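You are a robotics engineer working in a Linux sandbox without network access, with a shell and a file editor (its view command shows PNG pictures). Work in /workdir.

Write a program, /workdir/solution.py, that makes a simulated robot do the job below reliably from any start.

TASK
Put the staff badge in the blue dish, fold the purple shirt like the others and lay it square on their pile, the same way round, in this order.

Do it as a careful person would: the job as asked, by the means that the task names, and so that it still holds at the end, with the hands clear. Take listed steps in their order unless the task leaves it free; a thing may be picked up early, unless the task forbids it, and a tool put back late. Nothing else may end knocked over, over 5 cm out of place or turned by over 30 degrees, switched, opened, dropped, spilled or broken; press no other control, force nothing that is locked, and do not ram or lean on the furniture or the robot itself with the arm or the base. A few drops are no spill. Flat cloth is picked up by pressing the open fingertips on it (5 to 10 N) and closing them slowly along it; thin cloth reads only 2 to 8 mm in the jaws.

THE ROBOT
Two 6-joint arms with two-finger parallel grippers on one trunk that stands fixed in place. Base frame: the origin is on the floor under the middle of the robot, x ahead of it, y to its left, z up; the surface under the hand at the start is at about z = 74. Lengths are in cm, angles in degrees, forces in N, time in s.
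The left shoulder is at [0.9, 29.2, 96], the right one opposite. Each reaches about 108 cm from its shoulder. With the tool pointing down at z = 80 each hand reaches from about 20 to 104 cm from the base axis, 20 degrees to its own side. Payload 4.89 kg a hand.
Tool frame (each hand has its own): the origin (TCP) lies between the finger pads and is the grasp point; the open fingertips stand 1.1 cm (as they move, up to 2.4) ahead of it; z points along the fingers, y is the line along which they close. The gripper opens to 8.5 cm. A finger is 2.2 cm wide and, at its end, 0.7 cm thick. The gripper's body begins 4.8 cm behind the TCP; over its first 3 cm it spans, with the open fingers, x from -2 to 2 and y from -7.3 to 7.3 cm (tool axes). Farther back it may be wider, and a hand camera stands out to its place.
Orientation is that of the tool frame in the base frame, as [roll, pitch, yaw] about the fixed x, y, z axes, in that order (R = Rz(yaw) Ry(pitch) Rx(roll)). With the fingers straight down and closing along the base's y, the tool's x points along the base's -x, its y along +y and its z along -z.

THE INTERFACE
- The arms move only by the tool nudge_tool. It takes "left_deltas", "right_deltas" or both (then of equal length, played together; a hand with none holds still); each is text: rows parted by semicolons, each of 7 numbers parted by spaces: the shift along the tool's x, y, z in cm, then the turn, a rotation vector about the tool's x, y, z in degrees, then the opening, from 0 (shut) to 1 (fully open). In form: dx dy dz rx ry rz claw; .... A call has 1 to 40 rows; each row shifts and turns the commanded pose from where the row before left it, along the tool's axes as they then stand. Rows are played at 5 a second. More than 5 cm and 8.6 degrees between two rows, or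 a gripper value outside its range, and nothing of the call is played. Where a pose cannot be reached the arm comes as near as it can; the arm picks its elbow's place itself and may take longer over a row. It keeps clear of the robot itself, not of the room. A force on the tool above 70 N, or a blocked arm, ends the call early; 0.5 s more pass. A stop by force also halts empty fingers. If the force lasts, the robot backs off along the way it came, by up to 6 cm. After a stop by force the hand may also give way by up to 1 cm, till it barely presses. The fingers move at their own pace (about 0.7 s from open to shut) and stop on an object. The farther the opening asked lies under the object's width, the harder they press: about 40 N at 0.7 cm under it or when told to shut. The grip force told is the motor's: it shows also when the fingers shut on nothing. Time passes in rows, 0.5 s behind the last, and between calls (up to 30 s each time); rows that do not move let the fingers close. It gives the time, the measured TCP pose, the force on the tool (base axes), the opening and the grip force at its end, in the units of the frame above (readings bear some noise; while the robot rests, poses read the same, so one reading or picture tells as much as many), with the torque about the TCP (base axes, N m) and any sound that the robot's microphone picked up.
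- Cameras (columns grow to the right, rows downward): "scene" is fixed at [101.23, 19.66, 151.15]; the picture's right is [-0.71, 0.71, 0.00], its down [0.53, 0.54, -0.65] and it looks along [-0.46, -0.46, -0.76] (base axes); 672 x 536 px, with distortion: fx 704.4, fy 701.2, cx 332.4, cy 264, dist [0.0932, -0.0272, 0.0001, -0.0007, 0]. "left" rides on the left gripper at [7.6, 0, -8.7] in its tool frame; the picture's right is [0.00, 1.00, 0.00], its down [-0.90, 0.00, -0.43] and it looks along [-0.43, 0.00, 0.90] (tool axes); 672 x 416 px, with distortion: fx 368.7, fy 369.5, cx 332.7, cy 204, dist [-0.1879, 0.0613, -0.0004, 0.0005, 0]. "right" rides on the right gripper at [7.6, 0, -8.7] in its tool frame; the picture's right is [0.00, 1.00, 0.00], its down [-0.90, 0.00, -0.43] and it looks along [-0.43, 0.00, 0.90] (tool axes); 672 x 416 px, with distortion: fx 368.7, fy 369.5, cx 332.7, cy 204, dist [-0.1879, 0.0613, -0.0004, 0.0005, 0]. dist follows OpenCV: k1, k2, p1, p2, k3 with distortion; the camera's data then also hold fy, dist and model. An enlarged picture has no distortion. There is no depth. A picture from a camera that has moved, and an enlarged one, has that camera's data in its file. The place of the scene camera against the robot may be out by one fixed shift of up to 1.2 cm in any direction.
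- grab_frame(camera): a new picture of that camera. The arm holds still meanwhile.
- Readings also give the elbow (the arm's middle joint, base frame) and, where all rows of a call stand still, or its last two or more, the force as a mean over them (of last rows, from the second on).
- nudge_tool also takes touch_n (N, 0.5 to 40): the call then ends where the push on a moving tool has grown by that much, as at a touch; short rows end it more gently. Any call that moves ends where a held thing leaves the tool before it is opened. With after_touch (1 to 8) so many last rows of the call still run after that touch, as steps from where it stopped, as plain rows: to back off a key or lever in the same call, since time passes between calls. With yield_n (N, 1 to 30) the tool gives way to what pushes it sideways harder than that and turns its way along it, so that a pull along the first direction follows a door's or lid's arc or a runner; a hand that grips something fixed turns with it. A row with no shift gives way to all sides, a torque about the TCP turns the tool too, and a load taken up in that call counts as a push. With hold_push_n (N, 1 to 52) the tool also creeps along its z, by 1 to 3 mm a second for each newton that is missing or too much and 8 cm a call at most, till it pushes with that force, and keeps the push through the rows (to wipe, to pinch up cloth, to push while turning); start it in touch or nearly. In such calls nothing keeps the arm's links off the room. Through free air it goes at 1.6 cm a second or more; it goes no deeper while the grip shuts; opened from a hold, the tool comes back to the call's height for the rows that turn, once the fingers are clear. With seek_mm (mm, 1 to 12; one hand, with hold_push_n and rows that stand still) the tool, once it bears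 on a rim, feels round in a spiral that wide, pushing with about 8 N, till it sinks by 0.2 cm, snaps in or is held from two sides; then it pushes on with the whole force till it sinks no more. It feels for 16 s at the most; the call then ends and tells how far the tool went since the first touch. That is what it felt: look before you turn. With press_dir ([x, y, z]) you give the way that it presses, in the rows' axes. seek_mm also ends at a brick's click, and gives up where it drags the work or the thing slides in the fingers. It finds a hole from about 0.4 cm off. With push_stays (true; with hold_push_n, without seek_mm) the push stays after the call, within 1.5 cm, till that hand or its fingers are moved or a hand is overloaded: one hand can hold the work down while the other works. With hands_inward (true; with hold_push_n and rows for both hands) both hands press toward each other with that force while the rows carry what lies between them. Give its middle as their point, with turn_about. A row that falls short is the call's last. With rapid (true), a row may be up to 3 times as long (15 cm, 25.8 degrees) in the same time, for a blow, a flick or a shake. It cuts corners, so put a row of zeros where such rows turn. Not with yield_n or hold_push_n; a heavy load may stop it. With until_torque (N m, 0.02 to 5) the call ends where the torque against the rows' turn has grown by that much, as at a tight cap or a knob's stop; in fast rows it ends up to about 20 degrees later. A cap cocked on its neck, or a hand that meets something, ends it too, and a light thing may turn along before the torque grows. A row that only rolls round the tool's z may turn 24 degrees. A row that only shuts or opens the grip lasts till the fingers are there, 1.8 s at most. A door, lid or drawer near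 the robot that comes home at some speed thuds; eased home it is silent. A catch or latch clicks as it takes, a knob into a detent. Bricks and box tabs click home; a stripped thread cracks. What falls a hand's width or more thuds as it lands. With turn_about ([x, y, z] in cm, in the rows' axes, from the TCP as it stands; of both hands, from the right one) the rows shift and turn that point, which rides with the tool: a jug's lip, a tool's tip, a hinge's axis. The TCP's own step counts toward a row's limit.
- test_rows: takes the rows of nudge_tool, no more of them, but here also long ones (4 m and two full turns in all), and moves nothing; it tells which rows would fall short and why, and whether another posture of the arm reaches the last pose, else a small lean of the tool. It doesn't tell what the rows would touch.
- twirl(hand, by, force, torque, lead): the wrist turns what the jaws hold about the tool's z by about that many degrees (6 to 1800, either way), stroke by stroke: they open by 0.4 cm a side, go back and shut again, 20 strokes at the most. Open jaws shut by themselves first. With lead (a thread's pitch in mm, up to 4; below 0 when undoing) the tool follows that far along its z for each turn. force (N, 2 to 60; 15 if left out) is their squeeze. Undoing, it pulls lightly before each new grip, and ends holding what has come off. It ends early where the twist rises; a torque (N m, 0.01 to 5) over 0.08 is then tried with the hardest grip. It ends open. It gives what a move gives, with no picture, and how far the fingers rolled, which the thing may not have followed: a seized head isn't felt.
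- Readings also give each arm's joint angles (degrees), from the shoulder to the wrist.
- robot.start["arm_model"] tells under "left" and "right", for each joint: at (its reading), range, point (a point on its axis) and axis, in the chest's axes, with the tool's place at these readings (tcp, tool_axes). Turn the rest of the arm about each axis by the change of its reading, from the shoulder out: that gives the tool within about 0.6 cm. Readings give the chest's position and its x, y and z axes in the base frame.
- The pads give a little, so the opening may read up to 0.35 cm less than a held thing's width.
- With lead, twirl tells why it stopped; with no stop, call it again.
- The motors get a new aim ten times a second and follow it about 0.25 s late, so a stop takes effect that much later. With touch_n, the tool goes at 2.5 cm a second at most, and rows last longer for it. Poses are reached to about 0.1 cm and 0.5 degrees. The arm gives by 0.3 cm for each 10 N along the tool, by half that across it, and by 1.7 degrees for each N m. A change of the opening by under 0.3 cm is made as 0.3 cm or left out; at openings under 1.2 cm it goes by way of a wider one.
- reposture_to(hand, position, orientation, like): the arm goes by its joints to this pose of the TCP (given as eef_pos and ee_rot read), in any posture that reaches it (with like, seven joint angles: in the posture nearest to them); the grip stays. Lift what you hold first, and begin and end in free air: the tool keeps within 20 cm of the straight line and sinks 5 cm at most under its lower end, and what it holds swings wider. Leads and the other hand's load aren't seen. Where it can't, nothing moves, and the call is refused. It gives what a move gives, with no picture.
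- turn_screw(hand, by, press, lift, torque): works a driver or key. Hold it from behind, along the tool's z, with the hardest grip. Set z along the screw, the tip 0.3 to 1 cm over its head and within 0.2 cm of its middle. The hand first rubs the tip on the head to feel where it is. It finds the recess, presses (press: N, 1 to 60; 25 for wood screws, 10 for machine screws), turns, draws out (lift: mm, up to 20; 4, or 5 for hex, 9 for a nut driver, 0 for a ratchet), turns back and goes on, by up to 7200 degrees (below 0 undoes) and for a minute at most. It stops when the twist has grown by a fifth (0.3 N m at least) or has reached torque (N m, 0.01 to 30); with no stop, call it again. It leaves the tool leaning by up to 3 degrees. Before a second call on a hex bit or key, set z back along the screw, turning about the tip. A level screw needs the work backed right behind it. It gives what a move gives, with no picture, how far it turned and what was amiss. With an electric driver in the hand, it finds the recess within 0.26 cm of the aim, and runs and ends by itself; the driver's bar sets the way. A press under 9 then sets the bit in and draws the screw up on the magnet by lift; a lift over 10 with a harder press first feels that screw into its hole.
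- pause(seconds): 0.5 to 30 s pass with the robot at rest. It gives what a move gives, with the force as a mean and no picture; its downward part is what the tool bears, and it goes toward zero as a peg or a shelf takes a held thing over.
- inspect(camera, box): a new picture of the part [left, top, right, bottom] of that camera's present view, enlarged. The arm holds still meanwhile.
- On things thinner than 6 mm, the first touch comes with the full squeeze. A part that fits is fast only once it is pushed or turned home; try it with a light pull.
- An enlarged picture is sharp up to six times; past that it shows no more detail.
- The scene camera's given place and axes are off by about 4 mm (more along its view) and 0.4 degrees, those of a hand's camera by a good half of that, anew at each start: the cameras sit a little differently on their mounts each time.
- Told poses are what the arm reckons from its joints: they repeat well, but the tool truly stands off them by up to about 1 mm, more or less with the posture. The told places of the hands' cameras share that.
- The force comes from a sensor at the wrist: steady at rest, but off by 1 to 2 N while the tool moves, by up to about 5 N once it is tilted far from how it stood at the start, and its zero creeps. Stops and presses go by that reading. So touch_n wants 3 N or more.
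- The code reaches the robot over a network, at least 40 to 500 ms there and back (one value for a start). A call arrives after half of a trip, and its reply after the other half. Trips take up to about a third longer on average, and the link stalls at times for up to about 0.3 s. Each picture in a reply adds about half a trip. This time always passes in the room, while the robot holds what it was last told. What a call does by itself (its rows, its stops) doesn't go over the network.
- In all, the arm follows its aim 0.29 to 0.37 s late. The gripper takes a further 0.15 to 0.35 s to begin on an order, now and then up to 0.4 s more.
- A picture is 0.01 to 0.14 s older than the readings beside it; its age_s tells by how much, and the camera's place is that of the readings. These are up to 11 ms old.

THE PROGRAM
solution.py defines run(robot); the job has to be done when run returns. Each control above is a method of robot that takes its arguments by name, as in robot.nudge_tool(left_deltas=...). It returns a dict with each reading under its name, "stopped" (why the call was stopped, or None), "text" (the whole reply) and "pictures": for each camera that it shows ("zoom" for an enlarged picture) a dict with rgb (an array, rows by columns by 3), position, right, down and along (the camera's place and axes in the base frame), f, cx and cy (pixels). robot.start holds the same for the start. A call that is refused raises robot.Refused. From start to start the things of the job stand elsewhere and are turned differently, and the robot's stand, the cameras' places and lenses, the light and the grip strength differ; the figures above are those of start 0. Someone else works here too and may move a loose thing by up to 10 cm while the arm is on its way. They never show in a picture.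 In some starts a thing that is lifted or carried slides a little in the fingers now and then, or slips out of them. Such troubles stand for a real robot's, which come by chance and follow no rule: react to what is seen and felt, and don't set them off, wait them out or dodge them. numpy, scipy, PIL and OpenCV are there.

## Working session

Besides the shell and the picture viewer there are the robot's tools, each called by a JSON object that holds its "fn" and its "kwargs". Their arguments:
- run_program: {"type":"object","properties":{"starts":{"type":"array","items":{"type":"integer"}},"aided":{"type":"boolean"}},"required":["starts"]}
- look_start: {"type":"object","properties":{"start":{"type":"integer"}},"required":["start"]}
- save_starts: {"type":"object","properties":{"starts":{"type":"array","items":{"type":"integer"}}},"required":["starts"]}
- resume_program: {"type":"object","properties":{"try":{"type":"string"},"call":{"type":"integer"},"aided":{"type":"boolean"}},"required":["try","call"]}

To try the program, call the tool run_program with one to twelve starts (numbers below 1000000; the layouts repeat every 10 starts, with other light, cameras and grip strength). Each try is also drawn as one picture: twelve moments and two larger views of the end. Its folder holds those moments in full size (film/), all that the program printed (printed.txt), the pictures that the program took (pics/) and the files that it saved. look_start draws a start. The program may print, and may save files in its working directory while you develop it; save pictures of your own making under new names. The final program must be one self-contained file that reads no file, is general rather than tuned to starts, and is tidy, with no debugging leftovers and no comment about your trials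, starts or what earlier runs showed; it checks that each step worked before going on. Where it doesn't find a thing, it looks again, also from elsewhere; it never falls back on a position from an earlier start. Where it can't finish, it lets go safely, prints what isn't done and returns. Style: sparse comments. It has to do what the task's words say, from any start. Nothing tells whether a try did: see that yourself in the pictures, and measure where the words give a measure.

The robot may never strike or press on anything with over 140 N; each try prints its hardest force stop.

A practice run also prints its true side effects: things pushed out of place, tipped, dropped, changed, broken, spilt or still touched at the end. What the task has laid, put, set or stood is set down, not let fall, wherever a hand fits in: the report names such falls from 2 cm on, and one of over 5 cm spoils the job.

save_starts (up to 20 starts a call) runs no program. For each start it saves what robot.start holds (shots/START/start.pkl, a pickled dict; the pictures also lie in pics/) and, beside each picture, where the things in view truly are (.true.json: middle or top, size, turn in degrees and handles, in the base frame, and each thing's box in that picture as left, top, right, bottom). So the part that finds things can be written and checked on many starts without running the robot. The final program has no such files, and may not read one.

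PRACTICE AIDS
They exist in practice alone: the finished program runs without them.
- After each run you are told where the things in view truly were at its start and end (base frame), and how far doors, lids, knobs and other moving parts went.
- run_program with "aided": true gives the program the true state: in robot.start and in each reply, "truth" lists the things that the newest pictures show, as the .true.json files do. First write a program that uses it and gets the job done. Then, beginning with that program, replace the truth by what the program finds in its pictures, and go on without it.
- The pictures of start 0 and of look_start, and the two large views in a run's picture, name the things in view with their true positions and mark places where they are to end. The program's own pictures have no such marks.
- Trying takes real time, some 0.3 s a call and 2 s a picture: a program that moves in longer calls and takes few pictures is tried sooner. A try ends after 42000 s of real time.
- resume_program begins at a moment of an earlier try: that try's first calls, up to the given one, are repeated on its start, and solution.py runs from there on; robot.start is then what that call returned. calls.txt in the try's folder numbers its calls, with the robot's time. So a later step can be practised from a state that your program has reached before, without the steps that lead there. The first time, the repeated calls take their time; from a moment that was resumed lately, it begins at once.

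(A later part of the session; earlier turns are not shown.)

```bash
cd /workdir/dev; cat core.py
```

```text
import itertools
import math
from collections import namedtuple

import cv2
import numpy as np
from scipy import ndimage
from scipy.spatial.transform import Rotation

HANDS = ("left", "right")
SIDE = {"left": 1, "right": -1}
OTHER = {"left": "right", "right": "left"}
AHEAD, LEFT, UP = np.eye(3)
JAW = 8.5
CAM_AT = np.array([7.6, 0, -8.7])
CAM_AXES = np.array([[0, 1, 0], [-0.903, 0, -0.43], [-0.43, 0, 0.903]]).T


class Trouble(Exception):
    """A step did not work."""


def vec(*a):
    return np.array(a, float)


def unit(v):
    return np.asarray(v, float) / (np.linalg.norm(v) + 1e-12)


def along(heading):
    return vec(math.cos(math.radians(heading)), math.sin(math.radians(heading)), 0)


def turn(axis, degrees):
    return Rotation.from_rotvec(unit(axis) * degrees, degrees=True).as_matrix()


def down(yaw=0.0, lean=0.0, toward=0.0):
    """Fingers down, turned by yaw about the vertical, their tips leaned toward a heading."""
    return turn(along(toward - 90), lean) @ turn(UP, yaw) @ np.diag([-1.0, 1.0, -1.0])


def facing(heading, lean, roll=0.0):
    """Fingers leaned toward a heading; at roll 0 the jaws are level and the camera is underneath."""
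    return down(heading + roll, lean, heading)


def aim(eye, target, fingers=AHEAD):
    """The pose that has the hand camera look from eye at target, the fingers on the given side of the picture."""
    a = unit(target - eye)
    d = unit(fingers - a * (a @ fingers))
    r = Rotation.from_matrix(np.column_stack([np.cross(d, a), d, a]) @ CAM_AXES.T).as_matrix()
    return eye - r @ CAM_AT, r


def gaze(r, target, distance, rise=0.2):
    """The pose of orientation r that shows target above the fingers."""
    return target - r @ (distance * unit(CAM_AXES @ (0, -rise, 1)) + CAM_AT), r


def reach(opening):
    """How far the fingertips stand ahead of the TCP."""
    return 2.4 - 5.7 * (1 - math.sqrt(1 - (max(0, opening / 2 - 0.62) / 5.7) ** 2))


def tips(point, r, opening=0.0):
    """The pose that has the middle of the fingertips at a point."""
    return point - r[:, 2] * reach(opening), r, opening


def lag(z, sag=3.0):
    """How much nearer a slack cloth's end is when it is held at a height than when it lies."""
    return math.sqrt(z * z + 2 * sag * z) - sag * math.acosh(1 + z / sag)


def posture(hand, p, r):
    """An arm's joint angles, its spare reach, and how far right its elbow or wrist gets."""
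    mirror = vec(1, -SIDE[hand], 1)
    base = vec(6, -42, 96)
    z, x = r[:, 2] * mirror, r[:, 0] * mirror
    w = p * mirror - 24.2 * z - base
    radius = math.sqrt(max(w[0] ** 2 + w[1] ** 2 - 13.4 ** 2, 1e-6))
    q1 = math.degrees(math.atan2(w[1], w[0]) - math.atan2(13.4, radius))
    out, across = along(q1), along(q1 + 90)
    u = unit(np.cross(z, across))
    a, b = radius - 10 * u @ out, w[2] - 10 * u[2]
    span = math.hypot(a, b)
    q3 = math.acos(np.clip((span ** 2 - 42.5 ** 2 - 39.2 ** 2) / (2 * 42.5 * 39.2), -1, 1))
    q2 = math.atan2(a, b) - math.atan2(39.2 * math.sin(q3), 42.5 + 39.2 * math.cos(q3))
    rest = [q2, q3, q2 + q3 - math.atan2(-u[2], u @ out), math.acos(np.clip(z @ across, -1, 1)),
            math.atan2(np.cross(-u, x) @ z, -u @ x)]
    right = min((base[1] + k * out[1]) * mirror[1] for k in (a, 42.5 * math.sin(q2)))
    return vec(q1, *np.degrees(rest)), 81.7 - span if radius > 6 else -99, right


def margin(hand, pose, wall):
    """Roughly how many cm a pose is clear of the arm's limits and of the wall."""
    q, spare, right = posture(hand, *pose[:2])
    return min(spare - 0.3, right - wall - 8, (159 - q[2]) / 3, (268 - q[3]) / 3, (q[3] + 60) / 3,
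               (72 - abs(q[4] - 90)) / 3, (171 - abs(q[5])) / 3)


def turning(hand, start, end):
    """The turn between two poses as a function of progress, rolling the way the wrist allows."""
    (p, r), (q, s) = start[:2], end[:2]
    z = r.T @ s[:, 2]
    swing = unit(np.cross(UP, z)) * math.acos(np.clip(z[2], -1, 1))
    roll = Rotation.from_matrix(Rotation.from_rotvec(-swing).as_matrix() @ r.T @ s).as_rotvec(degrees=True)[2]

    def at(f):
        return r @ Rotation.from_rotvec(swing * f).as_matrix() @ turn(UP, roll * f)

    if abs(roll) > 15:
        wrist = [posture(hand, p + f * (q - p), at(f))[0][5] for f in np.linspace(0, 1, 7)]
        if np.abs(np.diff(wrist)).max() > 200:
            roll -= math.copysign(360, roll)
    return at, math.hypot(math.degrees(np.linalg.norm(swing)), roll)


class Rig:
    """The robot, moved by legs: dicts of hand -> (position, orientation, opening), None where unchanged."""

    def __init__(self, robot):
        self.robot = robot
        self.take(robot.start)
        self.asked = {h: min(JAW, self.width(h)) if self.width(h) > 1.5 else 0.0 for h in HANDS}

    def take(self, reply):
        self.last = reply
        self.pos = {h: vec(*reply[h + "_eef_pos"]) for h in HANDS}
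        self.rot = {h: Rotation.from_euler("xyz", reply[h + "_ee_rot"], degrees=True).as_matrix() for h in HANDS}

    def width(self, hand):
        return self.last[hand + "_grip_width"]

    def force(self, hand):
        return vec(*self.last[hand + "_wrist_force"])

    def tip(self, hand):
        return self.pos[hand] + self.rot[hand][:, 2] * reach(self.width(hand))

    def plan(self, legs, step, spin):
        state = {h: (self.pos[h], self.rot[h], self.asked[h]) for h in HANDS}
        path = {h: [] for h in HANDS if any(h in leg for leg in legs)}
        for leg in legs:
            count, moves = leg.get("rows", 1), {}
            for h in path:
                goal = tuple(old if new is None else new for old, new in zip(state[h], (*leg.get(h, ()), *[None] * 3)))
                at, angle = turning(h, state[h], goal)
                far = np.linalg.norm(goal[0] - state[h][0])
                count = max(count, math.ceil(far / leg.get("step", step) - 1e-6), math.ceil(angle / spin - 1e-6))
                moves[h], state[h] = (state[h], goal, at), goal
            for h, ((p, _, c), (q, _, d), at) in moves.items():
                path[h] += [(p + f * (q - p), at(f), c + f * (d - c)) for f in np.arange(1, count + 1) / count]
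        return path

    def rows(self, hand, poses):
        p, r, rows = self.pos[hand], self.rot[hand], []
        for q, s, opening in poses:
            row = (*r.T @ (q - p), *Rotation.from_matrix(r.T @ s).as_rotvec(degrees=True), np.clip(opening / JAW, 0, 1))
            rows.append(" ".join("%.3f" % v for v in row))
            p, r = q, s
        return "; ".join(rows)

    def go(self, *legs, step=4.5, spin=8.0, **options):
        """Plays the legs; gives the reason if the robot stopped early."""
        path = self.plan(legs, step, spin)
        for i in range(0, max(map(len, path.values())), 40):
            part = {h: poses[i:i + 40] for h, poses in path.items()}
            self.take(self.robot.nudge_tool(**{h + "_deltas": self.rows(h, v) for h, v in part.items()}, **options))
            self.asked.update({h: poses[-1][2] for h, poses in part.items()})
            if self.last["stopped"]:
                return self.last["stopped"]

    def look(self, camera):
        pic = dict(self.robot.grab_frame(camera=camera)["pictures"][camera], on_hand=camera != "scene")
        return {**pic, **{k: vec(*pic[k]) for k in ("position", "right", "down", "along")}}
```

```bash
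cd /workdir/dev; cat vis.py
```

```text
def project(pic, points):
    d = np.asarray(points, float) - pic["position"]
    depth = d @ pic["along"]
    x, y = (d @ pic[k] / np.maximum(depth, 1e-3) for k in ("right", "down"))
    r2 = x * x + y * y
    k1, k2, p1, p2, k3 = pic.get("dist", (0,) * 5)
    gain = 1 + r2 * (k1 + r2 * (k2 + r2 * k3))
    u = pic["f"] * (x * gain + 2 * p1 * x * y + p2 * (r2 + 2 * x * x)) + pic["cx"]
    v = pic.get("fy", pic["f"]) * (y * gain + p1 * (r2 + 2 * y * y) + 2 * p2 * x * y) + pic["cy"]
    return np.where(((depth > 0.5) & (r2 < 1.9))[..., None], np.stack([u, v], -1), -1e3)


def rays(pic, pixels):
    lens = np.array([[pic["f"], 0, pic["cx"]], [0, pic.get("fy", pic["f"]), pic["cy"]], [0, 0, 1]])
    flat = cv2.undistortPoints(np.asarray(pixels, float).reshape(-1, 1, 2), lens, vec(*pic.get("dist", (0,) * 5)))[:, 0]
    d = flat[:, :1] * pic["right"] + flat[:, 1:] * pic["down"] + pic["along"]
    return d / np.linalg.norm(d, axis=1, keepdims=True)


def colours(pic):
    """Per pixel: log red/green, log blue/green, log brightness, and 1 where the fingers don't hide the view."""
    if "colours" not in pic:
        c = np.log(cv2.GaussianBlur(np.asarray(pic["rgb"], np.float32), (0, 0), 0.7) + 6)
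        a, b, light = c[..., 0] - c[..., 1], c[..., 2] - c[..., 1], c.mean(-1)
        dull = (abs(a) < 0.2) & (abs(b) < 0.2) & (a - b < 0.3)
        dull[:225] = False
        parts, _ = ndimage.label(ndimage.binary_opening(dull, iterations=2))
        low = parts[-4]
        fingers = ndimage.binary_dilation(np.isin(parts, low[low > 0]), iterations=3) & pic.get("on_hand", False)
        pic["colours"] = np.dstack([a, b, light, ~fingers]).astype(np.float32)
    return pic["colours"]


def purple(c):
    return (c[..., 0] > 0.12) & (c[..., 1] > 0.22)


def disc(radius):
    n = int(round(radius))
    return cv2.getStructuringElement(cv2.MORPH_ELLIPSE, (2 * n + 1, 2 * n + 1))


class TopView:
    """A picture laid flat on a level plane; rows run along x and columns along y."""

    def __init__(self, pic, z, box, scale=4):
        self.pic, self.z, self.scale = pic, z, scale
        self.x, self.y = np.meshgrid(*(np.arange(lo, hi, 1 / scale) for lo, hi in box), indexing="ij")
        uv = project(pic, np.dstack([self.x, self.y, np.full_like(self.x, z)])).astype(np.float32)
        c = cv2.remap(colours(pic), uv[..., 0], uv[..., 1], cv2.INTER_LINEAR)
        self.a, self.b, self.light = c[..., 0], c[..., 1], c[..., 2]
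        self.seen = c[..., 3] > 0.9
        self.cloth = purple(c) & self.seen

    def opened(self, mask, cm):
        return cv2.morphologyEx(mask.astype(np.uint8), cv2.MORPH_OPEN, disc(cm * self.scale)) > 0

    def closed(self, mask, cm):
        return cv2.morphologyEx(mask.astype(np.uint8), cv2.MORPH_CLOSE, disc(cm * self.scale)) > 0

    def depth(self, mask):
        return ndimage.distance_transform_edt(mask) / self.scale

    def area(self, mask):
        return mask.sum() / self.scale ** 2

    def points(self, mask):
        return np.column_stack([self.x[mask], self.y[mask]])

    def best(self, score):
        i = np.unravel_index(np.argmax(score), score.shape)
        return vec(self.x[i], self.y[i])

    def blobs(self, mask, least, most=1e9):
        """Filled regions within an area range, the largest first."""
        parts, _ = ndimage.label(ndimage.binary_fill_holes(mask))
        sizes = np.bincount(parts.ravel())[1:] / self.scale ** 2
        return [parts == i + 1 for i in np.argsort(-sizes) if least <= sizes[i] <= most]

    def whole(self, mask):
        rim = ndimage.binary_dilation(mask, iterations=2)
        return self.seen[rim].mean() > 0.995 and not (rim[[0, -1]].any() or rim[:, [0, -1]].any())

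    def box(self, mask):
        """The tightest rectangle round a region; its yaw is that of the longer side."""
        mid, (p, q), angle = cv2.minAreaRect(self.points(mask).astype(np.float32))
        yaw = (angle + (0 if p >= q else 90) + 90) % 180 - 90
        long, short = max(p, q), min(p, q)
        return Box(vec(*mid), long, short, yaw, self.area(mask) / max(long * short, 1e-6))


Box = namedtuple("Box", "mid long short yaw fill")
ROOM = ((35, 125), (-100, 80))


def around(point, half):
    return (point[0] - half, point[0] + half), (point[1] - half, point[1] + half)


def find_dish(pic, table, box):
    v = TopView(pic, table + 1.8, box, 4 if box[1][1] - box[1][0] > 40 else 10)
    blue = v.closed((v.a < 0.02) & (v.b > 0.3) & (v.b > 0.55 + 0.15 * v.a) & v.seen, 0.6)
    for blob in v.blobs(v.opened(ndimage.binary_fill_holes(blue), 1.0), 60, 190):
        b = v.box(blob)
        if b.fill > 0.8 and b.long < 2 * b.short and v.whole(blob):
            return b


def find_badge(pic, z, box, plain=False):
    """The white block with a green band, its middle at height z."""
    v = TopView(pic, z, box, 5 if box[1][1] - box[1][0] > 40 else 12)
    green = (v.a < -0.12) & (v.b < 0.12) & v.seen
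    warmth = v.a - v.b
    wood = (warmth > 0.3) & (v.a > 0.05) & v.seen
    if not wood.any():
        return None
    white = (abs(v.a) < 0.2) & (v.b < 0.27) & (warmth < np.median(warmth[wood]) - 0.26) & v.seen
    white &= v.light > np.median(v.light[wood]) + 0.1
    found = []
    for blob in v.blobs(v.opened(ndimage.binary_fill_holes(v.closed(green | white, 0.35)), 0.6), 8, 42):
        b = v.box(blob)
        if b.fill > 0.72 and 4.2 < b.long < 8.5 and b.short < 5.8 and (0.03 < green[blob].mean() < 0.5 or plain):
            found.append(b)
    return min(found, key=lambda b: abs(b.long / b.short - 1.6) / 4 - b.fill, default=None)


def find_band(pic, point):
    """The middle of the green band on a badge that is held about a point."""
    v = TopView(pic, point[2], around(point, 5), 12)
    bands = v.blobs(v.closed((v.a < -0.2) & (v.b < 0.05), 0.3), 2, 9)
    return vec(*v.box(bands[0]).mid, point[2]) if bands else point


def find_table(pic, z, sample):
    """The table top's mask, by its colour next to a point on it."""
    v = TopView(pic, z, ROOM)
    near = (np.hypot(v.x - sample[0], v.y - sample[1]) < 22) & v.seen & ~v.cloth
    a, b = np.median(v.a[near]), np.median(v.b[near])
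    top = v.opened((v.a > 0.4 * a) & (v.b < 0.62 * b) & (v.b > b - 0.35) & v.seen, 0.5)
    return v, max(v.blobs(top, 0), key=lambda m: (m & near).sum()) & top


def table_limits(v, top):
    """Where the table's front edge and its right end are."""
    cols = np.flatnonzero(top.sum(0) > 5 * v.scale)
    first = top[:, cols].argmax(0)
    clear = v.seen[np.maximum(first - 4, 0), cols]
    edge = np.percentile(v.x[first[clear], 0], 35)
    rows = np.flatnonzero((v.x[:, 0] > edge + 3) & (v.x[:, 0] < edge + 25) & top.any(1))
    return edge, np.percentile(v.y[0, top[rows].argmax(1)], 15)


def find_garments(pic, table):
    """The pile's rectangle and the middle of the loose shirt."""
    v = TopView(pic, table + 3, ROOM, 3)
    pile = heap = None
    for blob in v.blobs(v.opened(v.cloth, 0.7), 150):
        b = v.box(blob)
        if b.fill > 0.87 and v.whole(blob):
            pile = pile or b
        elif heap is None and b.fill < 0.84:
            heap = v.points(blob).mean(0)
    return pile, heap


def match_height(pics, mid, half, heights):
    """The height at which two pictures agree best about a patch."""
    scores = []
    for z in heights:
        views = [TopView(p, z, around(mid, half), 3) for p in pics]
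        both = views[0].seen & views[1].seen
        marks = [(v.light - cv2.GaussianBlur(v.light, (0, 0), 8))[both] for v in views]
        scores.append(np.corrcoef(*marks)[0, 1] if both.sum() > 200 else -1)
    return heights[int(np.argmax(scores))], max(scores)


def find_lobe(v, blob):
    """The middle of the nearest part that sticks out of a heap."""
    bulk = v.opened(blob, 0.62 * v.depth(blob).max())
    depth = v.depth(blob)
    lobes = v.blobs(v.opened(blob & ~bulk, 1.0), 14)
    spots = [v.points(m & (depth > min(2.6, depth[m].max() - 0.4))).mean(0) for m in lobes]
    return sorted(spots, key=lambda p: p[0])


class SideView:
    """A picture laid on an upright plane through a spot; low is the lower outline of the cloth in it."""

    def __init__(self, pic, spot, heading=None, heights=(60, 175)):
        self.eye, self.spot = pic["position"], vec(*spot[:2], 0)
        self.across = unit(np.cross(UP, self.spot - self.eye)) if heading is None else along(heading + 90)
        self.s, self.z = np.arange(-32, 32, 0.25), np.arange(*heights, 0.25)
        uv = project(pic, self.spot + self.s[:, None, None] * self.across + self.z[:, None] * UP).astype(np.float32)
        c = cv2.remap(colours(pic), uv[..., 0], uv[..., 1], cv2.INTER_LINEAR)
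        self.seen = c[..., 3] > 0.9
        parts, count = ndimage.label(ndimage.binary_opening(purple(c) & self.seen))
        weight = ndimage.sum(np.ones_like(parts) * (self.z - self.z[0]), parts, range(1, count + 2))
        self.cloth = parts == 1 + np.argmax(weight)
        self.low = np.where(self.cloth.any(1), self.z[self.cloth.argmax(1)], np.inf)

    def point(self, i):
        return self.spot + self.s[i] * self.across + self.low[i] * UP

    def ray(self, i):
        return unit(self.point(i) - self.eye)

    def lobe(self, i, rise):
        """The first and last column of the lobe that ends in column i, up to a height above its end."""
        runs, _ = ndimage.label(self.low <= self.low[i] + rise)
        return np.flatnonzero(runs == runs[i])[[0, -1]]

    def free(self, i):
        """How far up the lobe hangs apart from the rest."""
        return min(self.low[max(i - 22, 0):i + 1].max(), self.low[i:i + 23].max(), self.low[i] + 9) - self.low[i]

    def ends(self):
        """The columns in which the outline points down."""
        found = []
        for i in np.flatnonzero((self.low == ndimage.minimum_filter1d(self.low, 13)) & np.isfinite(self.low)):
            a, b = np.clip(self.lobe(i, 0.3), i - 6, i + 6)
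            if self.seen[i, max(self.cloth[i].argmax() - 3, 0)] and all(abs((a + b) // 2 - k) > 7 for k in found):
                found.append((a + b) // 2)
        return found


End = namedtuple("End", "point free heading")


def hanging_ends(pics, axis):
    """The ends of a hanging cloth that several pictures share, the lowest first, each with its clearest view."""
    views = [SideView(p, axis) for p in pics]
    matches = []
    for columns in itertools.product(*(v.ends() + [None] for v in views)):
        used = [(v, i) for v, i in zip(views, columns) if i is not None]
        if len(used) > 1:
            sides = [(np.eye(3) - np.outer(v.ray(i), v.ray(i)), v.eye) for v, i in used]
            point = np.linalg.solve(sum(m for m, _ in sides), sum(m @ eye for m, eye in sides))
            miss = max(np.linalg.norm(m @ (point - eye)) for m, eye in sides)
            if miss < 0.35 * len(used) + 0.3 and np.linalg.norm(point[:2] - axis) < 20:
                matches.append((miss - 2 * len(used), point, used))
    ends, taken = [], []
    for _, point, used in sorted(matches, key=lambda m: m[0]):
        if not any(u in taken for u in used):
            taken += used
            v, i = max(used, key=lambda u: u[0].free(u[1]))
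            ends.append(End(point, v.free(i), math.degrees(math.atan2(*v.ray(i)[1::-1]))))
    return sorted(ends, key=lambda e: e.point[2])
```

```bash
cd /workdir/dev; cat job.py
```

```text
INSET = 3.0
SHIRT = 68.5
COLLAR_OUT = 10.3


def first(candidates, score):
    """The first candidate that scores above zero, or else the best."""
    return max(candidates, key=lambda c: min(score(c), 0))


def together(*paths):
    """Joins lists of legs so that they are played side by side."""
    return [{k: v for leg in legs for k, v in leg.items()} for legs in itertools.zip_longest(*paths, fillvalue={})]


def within(inner, outer, slack):
    """Whether one rectangle lies inside another."""
    for axis, size in ((outer.yaw, outer.long), (outer.yaw + 90, outer.short)):
        a = math.radians(inner.yaw - axis)
        half = (inner.long * abs(math.cos(a)) + inner.short * abs(math.sin(a))) / 2
        if abs((inner.mid - outer.mid) @ along(axis)[:2]) + half > size / 2 + slack:
            return False
    return True


class Job(Rig):
    def note(self, *what):
        pass

    def clear(self, hand, *poses):
        return min(margin(hand, pose, self.wall) for pose in poses)

    def lookout(self, hand, shift=0.0):
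        y = SIDE[hand] * 21 + shift
        return (*aim(vec(52, y, 136), vec(88, y, 74)), JAW)

    def overhead(self, hand, x, y, height=50):
        """A view down on a spot of the table, from as near above it as the arm allows."""
        views = (aim(vec(x - back, y, self.table + height), vec(x + 5, y, self.table)) for back in range(14, 42, 2))
        return (*first(views, lambda pose: self.clear(hand, pose) - 1), JAW)

    def survey(self):
        """Finds the pile, the table's limits and its height."""
        for shift in (0, 14, min(0, self.pos["right"][1] + 21) / 2):
            self.go({h: self.lookout(h, shift) for h in HANDS})
            pics = [self.look(h) for h in HANDS]
            piles, heaps = zip(*(find_garments(p, 74) for p in pics))
            pile = piles[0] or piles[1]
            heap = heaps[0] if heaps[1] is None else heaps[1]
            if pile and heap is not None:
                break
        else:
            raise Trouble("the pile or the loose shirt is not in sight")
        self.pile_top = match_height(pics, pile.mid, 11, np.arange(68, 90, 0.25))[0]
        v, top = find_table(pics[0], self.pile_top - 3, heap)
        free = v.depth(top) * (np.hypot(v.x - 6, v.y - 42) < 86) * (v.y < pile.mid[1]) * (v.y > heap[1])
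        spot = vec(*v.best(free), self.pile_top + 0.5)
        self.go({"left": tips(spot + 8 * UP, down())}, {"left": tips(spot, down())})
        if not self.go({"left": tips(spot - 12 * UP, down())}, step=0.4, touch_n=4):
            raise Trouble("the table was not felt")
        self.table = self.tip("left")[2] + 0.03 * self.force("left")[2]
        self.edge, end = table_limits(*find_table(pics[1], self.table, heap))
        self.wall = end - 0.3
        self.go({"left": (self.pos["left"] + 15 * UP,)},
                {"left": self.overhead("left", *pile.mid, 54)})
        pic = self.look("left")
        v = TopView(pic, self.pile_top - 0.5, around(pile.mid, 26))
        self.pile = v.box(v.blobs(v.cloth, 300)[0])
        self.edge = (self.edge + 0.3 + table_limits(*find_table(pic, self.table, heap))[0]) / 2
        self.heap = heap
        self.note("survey", self.table, self.edge, self.wall, self.pile_top, self.pile, heap)
        return pics

    def bench(self):
        return (self.edge + 0.5, self.edge + 55), (self.wall, self.pile.mid[1] - self.pile.short / 2)

    def near(self, point, half=17):
        (x0, x1), ys = around(point, half)
        return (max(x0, self.edge - 0.5), x1), ys

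    def find_small_things(self, pics):
        """The badge and the dish; looks afresh, and from elsewhere, while one is missing."""
        badge = dish = None
        for shift in (None, 0, -8, 10):
            if shift is not None:
                self.go({"right": (self.pos["right"] + UP * max(0, self.table + 22 - self.pos["right"][2]),)},
                        {"right": self.lookout("right", max(shift, self.wall + 46))})
                pics = [self.look(c) for c in ("scene", "left", "right")]
            for pic in reversed(pics):
                badge = badge or find_badge(pic, self.table + 0.8, self.bench(), plain=bool(shift))
                dish = dish or find_dish(pic, self.table, self.bench())
            if badge and dish:
                return badge, dish
        raise Trouble("the badge or the dish is not in sight")

    def over_dish(self, dish, lean):
        """The badge goes across the dish, the fingers leaning toward the wall to keep the wrist off it."""
        heading = (dish.yaw + 90) % 180 - 180
        at = vec(*dish.mid, self.table + 1.3)
        if lean > 0:
            options = [facing(heading, lean + more, 180) for more in (0, 4, 8, 12)]
        else:
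            options = [facing(heading, more - lean) for more in (0, 4, 8)]
        return first((tips(at, r, 3.4) for r in options), lambda pose: self.clear("right", pose))

    def badge_grip(self, badge, dish):
        """A leaning grip that suits both the badge and the dish."""
        def pose(lean, heading):
            return tips(vec(*badge.mid, self.table + 0.95), facing(heading, abs(lean), 180 * (lean > 0)), 3.4)

        options = [(sign * lean, badge.yaw + half) for sign in (1, -1) for lean in (30, 36, 20) for half in (0, 180)]
        lean, heading = first(options, lambda o: min(
            self.clear("right", pose(*o), gaze(pose(*o)[1], vec(*badge.mid, self.table), 27)),
            1 + self.clear("right", self.over_dish(dish, o[0])) - 10 * abs(
                abs(self.over_dish(dish, o[0])[1][2, 2]) - math.cos(math.radians(o[0])))))
        return pose(lean, heading), lean

    def close_look(self, finder, z, thing, pose, rise=0.2):
        """Looks at a thing from near, and follows it if it has been moved."""
        for _ in range(3):
            view = gaze(pose(thing)[1], vec(*thing.mid, self.table), 27, rise)
            if self.go({"right": view}):
                return None, None
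            pic = self.look("right")
            seen = finder(pic, z, self.near(thing.mid))
            if seen is None or np.linalg.norm(seen.mid - thing.mid) < 3:
                return seen, pic
            thing = seen
        return None, None

    def take_badge(self, badge, dish):
        self.go({"right": (*gaze(self.badge_grip(badge, dish)[0][1], vec(*badge.mid, self.table), 27), 6.5)})
        badge, _ = self.close_look(lambda *a: find_badge(*a) or find_badge(*a, plain=True), self.table + 0.9, badge,
                                   lambda b: self.badge_grip(b, dish)[0])
        if badge is None:
            return None
        (p, r, _), lean = self.badge_grip(badge, dish)
        self.note("badge", badge, lean)
        self.go({"right": (p + 8 * UP, r, 5.8 if within(badge, dish, 3) else 6.5)}, {"right": (p + 2.5 * UP,)})
        if self.go({"right": (p,)}, step=0.5, touch_n=7) and self.pos["right"][2] > p[2] + 1.2:
            return None
        self.go({"right": (None, None, 0.8)})
        return lean if 1.2 < self.width("right") < 4.2 else None

    def put_badge(self, dish, lean):
        """Gives the dish once the badge has been let go in it."""
        def held():
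            return self.pos["right"] + self.rot["right"][:, 2] * reach(3.4)

        r = self.over_dish(dish, lean)[1]
        lane = vec(min(held()[0], self.edge + 10), (held()[1] + dish.mid[1]) / 2, self.table + 10)
        if self.go({"right": (self.pos["right"] + 5 * UP,), "step": 2.5}, {"right": tips(lane, r, 3.4)[:2]}):
            return None
        seen, pic = self.close_look(find_dish, self.table, dish, lambda d: self.over_dish(d, lean), 0.29)
        if seen is None and self.width("right") > 1.2:
            seen = next(filter(None, (find_dish(self.look(c), self.table, self.bench()) for c in ("left", "scene"))), None)
            seen = dish if seen is None or np.linalg.norm(seen.mid - dish.mid) < 2.5 else seen
        if self.width("right") < 1.2:
            return None
        p, r, _ = self.over_dish(seen, lean)
        if pic:
            way, top = along(seen.yaw + 90), held() + 0.65 * UP
            p = p - way * np.clip((find_band(pic, top) - top) @ way, -1.5, 1.5)
        self.note("dish", seen, p)
        if self.go({"right": (p + 7 * UP, r)}, {"right": (p + 2.4 * UP,)}):
            return None
        self.go({"right": (p - UP,)}, step=0.4, touch_n=4)
        self.go({"right": (None, None, self.width("right") + 1.2)})
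        self.go({"right": (self.pos["right"] + 4 * UP,), "step": 2}, {"right": (*gaze(r, vec(*seen.mid, self.table), 27), JAW)})
        return seen

    def stow_badge(self, pics):
        for _ in range(6):
            badge, self.dish = self.find_small_things(pics)
            lean = self.take_badge(badge, self.dish)
            dish = self.put_badge(self.dish, lean) if lean else None
            pics = []
            if dish:
                pic = self.look("right")
                self.dish = find_dish(pic, self.table, self.near(dish.mid)) or dish
                badge = find_badge(pic, self.table + 1.3, self.near(dish.mid), plain=True)
                self.note("placed", badge, self.dish)
                if badge and within(badge, self.dish, -0.2):
                    return
            else:
                self.go({"right": (None, None, 6.5)})
        raise Trouble("the badge is not in the dish")

    def holding(self, *hands):
        return all(self.width(h) > 0.06 for h in hands)

    def pinch(self, grips, opening=4.5, lift=0.0):
        """Presses open fingertips on cloth and shuts them; grips maps a hand to a spot and an orientation."""
        low = {h: tips(vec(*spot, self.table + 0.3 + lift), r, opening) for h, (spot, r) in grips.items()}
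        self.go({h: (p + 12 * UP, r, w) for h, (p, r, w) in low.items()}, {h: (p + 3 * UP,) for h, (p, _, _) in low.items()})
        self.go(low, step=0.5, touch_n=11)
        self.go({h: (self.pos[h] + 0.15 * UP, None, 0.0) for h in grips})
        return self.holding(*grips)

    def pick_shirt(self):
        self.go({"right": (self.pos["right"] + vec(0, 6, 6),)},
                {"right": self.overhead("right", self.heap[0] - 3, max(self.heap[1] + 8, self.wall + 26))})
        v = TopView(self.look("right"), self.table + 1.5, self.bench())
        blob = v.blobs(v.opened(v.cloth, 0.5), 150)[0]
        spots = find_lobe(v, blob)
        spot = spots[0] + 1.3 * unit(spots[0] - v.points(blob).mean(0))
        self.note("lobes", spots, spot)
        self.go({"left": self.watch("left", 30)})
        return self.pinch({"right": (spot, down())})

    def hang_axis(self, holder):
        return vec(66, SIDE[holder] * 10 + 3)

    def watch(self, hand, bearing):
        r = facing(-SIDE[hand] * bearing, 60)
        eye = vec(*self.hang_axis(OTHER[hand]), self.table + 43) - 38 * along(-SIDE[hand] * bearing)
        return eye - r @ CAM_AT, r, JAW

    def hang(self, hand):
        """Lifts the shirt clear and gives the ends that hang lowest."""
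        other, axis = OTHER[hand], self.hang_axis(hand)
        stopped = self.go({hand: (self.pos[hand] + vec(-5, 0, 35), facing(-SIDE[hand] * 20, 30)), other: self.watch(other, 80)},
                          {hand: tips(vec(*axis, self.table + 96), facing(-SIDE[hand] * 20, 90)), other: self.watch(other, 104)},
                          {"rows": 3})
        if stopped or not self.holding(hand):
            return []
        pics = [self.look(other)]
        for bearing in (82, 60):
            self.go({other: self.watch(other, bearing)})
            pics.append(self.look(other))
        ends = hanging_ends(pics, axis)
        self.note("tips", ends)
        return ends

    def catch(self, hand, end):
        """Takes a hanging end in the air, one finger going between it and the rest."""
        r, across = facing(end.heading, 60), along(end.heading + 90)
        p = end.point + 3.6 * UP + 0.7 * along(end.heading)
        self.go({hand: (p - 11 * r[:, 2] - 8 * along(end.heading), r, JAW)}, {hand: (p - 11 * r[:, 2] - 2 * along(end.heading),)})
        v = SideView(self.look(hand), end.point, end.heading)
        i = min(v.ends(), key=lambda k: np.linalg.norm(v.point(k) - end.point), default=None)
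        if i is not None and np.linalg.norm(v.point(i) - end.point) < 4:
            sides = np.clip(v.s[v.lobe(i, 3.0)], v.s[i] - 3.2, v.s[i] + 3.2)
            out = np.sign((end.point[:2] - self.hang_axis(OTHER[hand])) @ across[:2])
            p = p + across * out * max(sides.mean() * out, (sides * out).min() + JAW / 2 - 0.9)
            self.note("catch", v.point(i), sides, p)
        self.go({hand: (p - 7 * r[:, 2],)}, {hand: (p,)}, step=3)
        self.go({hand: (p + 0.4 * r[:, 2], None, 0.0)}, {"rows": 4})
        return self.holding(hand)

    def pair(self, x, z, half, rots, **leg):
        """A leg for both hands, their fingertips side by side; z counts from the table."""
        return {**{h: tips(vec(x, self.lane + SIDE[h] * half, self.table + z), rots[h]) for h in HANDS}, **leg}

    def leaning(self, lean, spots, roll=0.0):
        """Both hands leaned ahead, each turned aside as far as the given places need."""
        def score(hand, r):
            return self.clear(hand, *(tips(vec(x, self.lane + SIDE[hand] * half, self.table + z), r) for x, z, half in spots))

        return {h: first((facing(heading, lean, -SIDE[h] * roll) for heading in (0, -10, -20, 10, -30, -40, 20)),
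                         lambda r: score(h, r)) for h in HANDS}

    def take_cuffs(self):
        if not self.pick_shirt():
            return False
        ends = self.hang("right")
        lobes = [e for e in ends[1:] if e.point[2] < ends[0].point[2] + 15]
        if not lobes:
            return False
        return self.catch("left", max(lobes, key=lambda e: np.linalg.norm((e.point - ends[0].point)[:2])))

    def choose_lane(self, shift=0.0):
        pile = self.pile.mid[1] - self.pile.short / 2
        a = math.radians(self.dish.yaw)
        dish = self.dish.mid[1] + (self.dish.long * abs(math.sin(a)) + self.dish.short * abs(math.cos(a))) / 2
        self.lane = pile - np.clip((pile - dish) / 2 + 1.5, 26.5, 29) + shift

    def lay_hem(self):
        """From the cuffs: lays the hem over the front edge and drops the rest behind it."""
        e, length = self.edge, 43.3
        self.choose_lane(2.5)
        rots = self.leaning(55, [(e - 8, 41, 36), (e + 18, 30, 36), (e + 12, 60, 37)])
        if self.go(self.pair(e + 12, 60, 30, rots)):
            return False
        self.go(self.pair(e + 12, 60, 38, rots), step=0.4, touch_n=3.5)
        half = (self.tip("left")[1] - self.tip("right")[1]) / 2 - 0.8
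        self.note("span", 2 * half)
        if not self.holding(*HANDS):
            return False
        self.go(self.pair(e - 4, 58, half, rots), self.pair(e - 8, 56, half, rots, step=2), self.pair(e - 8, length, half, rots, step=3))
        self.note("hem down")
        low = self.leaning(45, [(e + 31, 7, 19), (e + 32.5, 22, half - 1)])
        self.go(self.pair(e + 5, length, half, rots), self.pair(e + 19, 35, half, rots),
                self.pair(e + 32.5, 24, half - 1, low), self.pair(e + 31, 7, 19, low), step=3.5)
        done = self.holding(*HANDS)
        self.go({h: (self.pos[h] + 0.5 * UP, None, 5.0) for h in HANDS}, {h: (self.pos[h] + 2 * UP,) for h in HANDS} | {"rows": 3},
                {h: (self.pos[h] + vec(-6, 0, 16),) for h in HANDS})
        self.choose_lane()
        return done

    def front_pictures(self, hands):
        targets = {h: vec(self.edge, self.lane + SIDE[h] * 15, self.table) for h in hands}
        self.go({h: (*aim(t + vec(-24, SIDE[h] * 5, 26), t, -SIDE[h] * LEFT), JAW) for h, t in targets.items()})
        return {h: self.look(h) for h in hands}

    def lip(self, pic):
        return SideView(pic, vec(self.edge - 1.5, self.lane), 0, (self.table - 25, self.table))

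    def overhang(self, pic, y):
        """How much cloth hangs over the front edge at y; below zero where it ends short of the edge."""
        v = self.lip(pic)
        hang = self.table + 0.6 - np.median(v.low[abs(self.lane + v.s - y) < 1.2])
        if hang < 1.0:
            top = TopView(pic, self.table, ((self.edge - 2, self.edge + 12), (y - 1, y + 1)))
            hang = self.edge - top.x[top.cloth].min(initial=self.edge + 12)
        return hang

    def hem_corners(self, hands):
        """For each hand the y of a spot inside its hem corner, and the overhang there."""
        corners = {}
        for h, pic in self.front_pictures(hands).items():
            v = self.lip(pic)
            end = (SIDE[h] * v.s[v.low < self.table - 0.6]).max(initial=0)
            y = self.lane + SIDE[h] * ((end if end > 17 else 22) - INSET)
            corners[h] = y, self.overhang(pic, y)
        return corners

    def shift_hem(self, corners):
        """Pulls hem corners along the table until a finger's length hangs over the edge."""
        self.go({h: (self.pos[h] + vec(8, 0, 4),) for h in corners})
        self.pinch({h: (vec(self.edge + 3 - min(hang, 0), y), down()) for h, (y, hang) in corners.items()}, 4.0)
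        self.go({h: (self.pos[h] + UP,) for h in corners},
                {h: (self.pos[h] + vec(hang - 4.2, 0, 1),) for h, (_, hang) in corners.items()}, step=2)
        self.let_go(corners)

    def let_go(self, hands, opening=3.0, back=8.0):
        self.go({h: (self.pos[h] - 0.3 * self.rot[h][:, 2], None, opening) for h in hands},
                {**{h: (self.pos[h] - 1.2 * self.rot[h][:, 2],) for h in hands}, "rows": 3},
                {h: (self.pos[h] - back * self.rot[h][:, 2],) for h in hands})

    def hook(self, hand, y, hang, roll):
        """Legs that hook one finger under cloth that hangs over the edge and lift it as the jaws shut."""
        def poses(r):
            normal = r[:, 1] * np.sign(r[2, 1])
            deep = np.clip(hang + 1.3, 4.2, JAW * normal[2] - 0.6)
            face = -0.5 - 1.1 * abs(r[0, 0])
            lower = [(-6, 3, JAW), (-5, -deep, JAW), (face + 1.9, -deep, JAW), (face + 1.7, -3.9, JAW),
                     (face, -3.0, JAW), (face, -1.2, JAW / 2), (face, 0.4, 0)]
            return [tips(vec(self.edge + x, y, self.table + z) + normal * w / 2, r, w) for x, z, w in lower]

        options = (facing(heading, lean, roll) for lean in (70, 65, 60, 55) for heading in (0, -10, -20, -30, -40, -50))
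        path = first(map(poses, options), lambda p: self.clear(hand, *p))
        paces = ({}, {}, {"step": 3}, {"step": 1.5}, {"rows": 2}, {"rows": 3}, {"rows": 3})
        return [{hand: pose, **pace} for pose, pace in zip(path, paces)] + [{"rows": 3}]

    def take_hem(self):
        """Gives how far inside the hem the hands hold it."""
        depth = {}
        for _ in range(5):
            corners = self.hem_corners([h for h in HANDS if h not in depth])
            self.note("hem", corners)
            if min(c[1] for c in corners.values()) < -10:
                break
            wrong = {h: c for h, c in corners.items() if not 1.6 < c[1] < 6.4}
            if wrong:
                self.shift_hem(wrong)
                continue
            self.go(*together(*(self.hook(h, *c, -SIDE[h] * 90) for h, c in corners.items())))
            self.note("edge grasp")
            depth.update({h: c[1] - 0.6 for h, c in corners.items() if self.holding(h)})
            if len(depth) == 2:
                return depth

    def lay_face_down(self, depth):
        """From the hem: lays the shirt chest down, the shoulders over the front edge, and folds the hem up to them."""
        e = self.edge
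        self.half = half = (self.tip("left")[1] - self.tip("right")[1]) / 2
        length = SHIRT - np.mean(list(depth.values())) - COLLAR_OUT
        self.fold = fold = e - COLLAR_OUT + self.pile.long + 1
        panel = e + length - fold - 1
        rots = self.leaning(60, [(e - 6, length, half), (e + 4, 68, half), (fold + 6, panel + 3, half), (e + 22, 42, half)], 90)
        low = self.leaning(55, [(fold - panel, 2, half), (fold - 8, 14, half)], 90)
        self.go({h: (self.pos[h] + vec(1, 0, 8),) for h in HANDS}, self.pair(e + 10, 30, half, rots), self.pair(e + 4, 68, half, rots))
        self.note("hem hang")
        self.go(self.pair(e - 6, 66, half, rots, step=2.5), self.pair(e - 6, length - 1, half, rots, step=3),
                self.pair(e + 5, length - 1, half, rots), *(self.pair(e + length - lag(z, 7), z, half, rots) for z in (46, 36)),
                self.pair(fold + 6, panel + 3, half, rots),
                *(self.pair(fold - panel + lag(z), z, half, low if z < 16 else rots) for z in (panel - 1, 14, 7, 1.8)), step=3.5)
        self.note("hem laid")
        done = self.holding(*HANDS)
        self.let_go(HANDS)
        return done

    def nip(self, spot, r, opening, layers):
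        """The pose that has the lower open fingertip on cloth of so many layers."""
        return tips(vec(*spot, self.table + 0.1 * layers + 1.1 * abs(r[2, 0]) + opening / 2 * abs(r[2, 1])), r, opening)

    def reaching(self, hand, point, r, opening=0.0, toward=None):
        """The pose with the fingertips at a point, leaned away from the shoulder as far as the reach needs."""
        if toward is None:
            toward = math.degrees(math.atan2(point[1] - SIDE[hand] * 42, point[0] - 6))
        poses = (tips(point, turn(along(toward - 90), lean) @ r, opening) for lean in range(0, 75, 3))
        return first(poses, lambda p: self.clear(hand, p) - 0.8)

    def left_outline(self):
        """Looks down on the doubled shirt; gives the y of its left edge at the far and at the near end."""
        self.go({"right": self.overhead("right", self.fold - 12, self.lane + 10, 42)})
        limit = self.pile.mid[1] - self.pile.short / 2 - 1.2
        v = TopView(self.look("right"), self.table + 1, ((self.edge - 1, self.fold + 10), (self.lane - 9, limit)))
        cloth = v.blobs(v.opened(v.cloth, 0.5), 100)[0]
        self.fold = np.median(np.where(cloth, v.x, 0).max(0)[abs(v.y[0] - self.lane) < 9]) - 0.2
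        rim = np.where(cloth, v.y, self.lane).max(1)
        return [np.median(rim[abs(v.x[:, 0] - x) < 1.5]) for x in (self.fold - 2.6, self.edge - 0.5)]

    def far_pinch(self, rim, depth, yaw, tilt):
        """The right hand's pose for a pinch across the left edge, the outer finger on the table."""
        outer = min(rim + 1.0, self.pile.mid[1] - self.pile.short / 2 - 2.4)
        opening = (depth + 1.0) / math.cos(math.radians(tilt))
        spot = vec(self.fold - 2.4, outer - (depth + 1.0) / 2)
        r = self.reaching("right", vec(*spot, self.table + 1), down(yaw, tilt, -90), opening, 0)[1]
        return self.nip(spot, r, opening, -2)

    def press_and_shut(self, hand, pose):
        self.go({hand: pose}, step=0.5, touch_n=11)
        self.note("pressed")
        self.go({hand: (self.pos[hand] + 0.15 * UP, None, 0.0)})

    def fold_left_side(self):
        """The left hand takes the shoulder, the right hand the far corner, and both carry the side over."""
        crease = self.lane + self.pile.short / 2
        pic = self.front_pictures(["left"])["left"]
        spots = [(self.lane + u, self.overhang(pic, self.lane + u)) for u in np.arange(18.5, 22.1, 0.5)]
        shoulder = min(spots, key=lambda s: abs(s[1] - 4.5) + 0.4 * abs(s[0] - self.lane - 20.5))
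        self.note("overhangs", [self.overhang(pic, self.lane + u) for u in (0, 4, 7, 10, 14, 17, 20, 23, 26)], shoulder)
        self.go({"left": (self.pos["left"] + vec(0, 16, 0),)})
        rim = self.left_outline()[0]
        p, r, opening = pose = self.far_pinch(rim, 3.0, 0, 6)
        self.note("rim", rim - self.lane, self.fold - self.edge)
        self.go(*together([{"right": (p + 12 * UP, r, opening)}, {"right": (p + 3 * UP,)}], self.hook("left", *shoulder, 90)))
        self.press_and_shut("right", pose)
        self.note("corner")
        if not self.holding(*HANDS):
            return False

        def arc(hand, inside, angle):
            x, y, _ = self.tip(hand)
            radius, a = y - inside - crease, math.radians(angle)
            return vec(x, crease + radius * math.cos(a), self.table + radius * math.sin(a) + 0.8 + angle / 120)

        self.go(*({"right": self.reaching("right", arc("right", 1.2, angle), down(-angle / 12, 0.28 * angle, 75), toward=0),
                   "left": tips(arc("left", 0, angle), self.rot["left"] @ turn(UP, angle))}
                  for angle in (45, 90, 135, 180)), step=2.5)
        self.note("folded")
        self.let_go(HANDS, 2.5)
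        self.go({"right": (self.pos["right"] + 12 * UP,), "left": (self.pos["left"] + vec(-2, 18, 10),)})
        return True

    def take_crease(self):
        """The left hand takes the crease from the side where it overhangs, the right hand pinches its far end."""
        far, near = self.left_outline()
        self.note("outline", far - self.lane, near - self.lane, self.fold - self.edge)
        near = np.clip(near, far - 1.5, far + 1.5)
        r = facing(-82, 62, 90)
        at = vec(self.edge - 2.1, near - 3.2, self.table + 0.6)
        p, s, w = pose = self.far_pinch(far, 4.2, 168, 18)
        self.go({"left": tips(at + vec(-7, 14, 10), r, JAW), "right": (p + vec(-3, -4, 14), s, w)},
                {"left": tips(at + vec(-1.4, 9, 0), r, JAW), "right": (p + 4 * UP,)},
                {"left": tips(at, r, JAW), "step": 2.5}, {"left": tips(at + 0.4 * UP, r), "rows": 4}, {"rows": 2})
        self.press_and_shut("right", pose)
        self.note("crease")
        return self.holding(*HANDS)

    def drape_on_pile(self):
        """Swings the shirt round by its crease and drapes it on the pile, which makes the second side fold."""
        pile, depth = self.pile, 3.4
        span = np.linalg.norm((self.tip("left") - self.tip("right"))[:2]) - 0.5
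        start = (self.tip("left") + self.tip("right")) / 2
        ahead, left = along(pile.yaw), along(pile.yaw + 90)
        end = vec(*pile.mid, self.pile_top) + (span / 2 + 2.6 - pile.long / 2) * ahead + (pile.short / 2 - depth) * left

        def both(mid, heading, spread=32):
            yaws = {"left": max(heading - 180, -150), "right": max(heading - 20, 0)}
            return {h: self.reaching(h, mid + SIDE[h] * span / 2 * along(heading), down(yaws[h], spread, -SIDE[h] * 90))
                    for h in HANDS}

        high = self.pile_top + 51
        body = pile.short - 1.6
        side = self.half + INSET + pile.short / 2 - 2.4
        over = end - (2 * body - side - 4) * left
        self.go({h: (self.pos[h] + vec(0, -3, 6),) for h in HANDS}, both(start + vec(-1, -8, 18), 180),
                both(start + vec(-3, -11, 36), 170), step=3)
        self.note("lifted")
        swing = vec(self.edge + 8, self.lane + 10, high)
        self.go(*(both(swing + (vec(*over[:2], high) - swing) * (1 - h / 180) ** 2, h) for h in (140, 105, 70, 35)),
                both(vec(*over[:2], high), pile.yaw), {"rows": 4}, step=3.5)
        self.note("swung")
        path = [(2 * body - side - 2, side + 1), (body + 3, body + 3), (body - 2, body - 1)]
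        legs = [both(end - u * left + z * UP, pile.yaw) for u, z in path]
        for z in (16, 9, 5, 2.5):
            mid = end - max(z - 2.5, 0) * left + z * UP
            legs.append(both(mid, pile.yaw, 12 + z))
            legs[-1]["left"] = self.reaching("left", mid + span / 2 * ahead, facing(-56, 62 - z, -90))
        self.go(*legs, step=2.5)
        self.note("draped")
        held = self.holding(*HANDS)
        p, back = dict(self.pos), -self.rot["left"][:, 2]
        self.go({"left": (p["left"] + 0.3 * UP, None, 3.2), "right": (p["right"], None, 4.0)}, {"rows": 2},
                {"left": (p["left"] + 2 * back,), "right": (p["right"] + vec(0, 1, 1),), "rows": 3},
                {"left": (p["left"] + 5 * back + vec(0, 2, -1.5),), "right": (p["right"] + vec(-1, 1.5, 4),), "rows": 3},
                {"left": (p["left"] + 6 * back + vec(0, 3, 9), facing(-45, 55, -90)), "right": (p["right"] + vec(-7, -3, 14),)})
        return held
```

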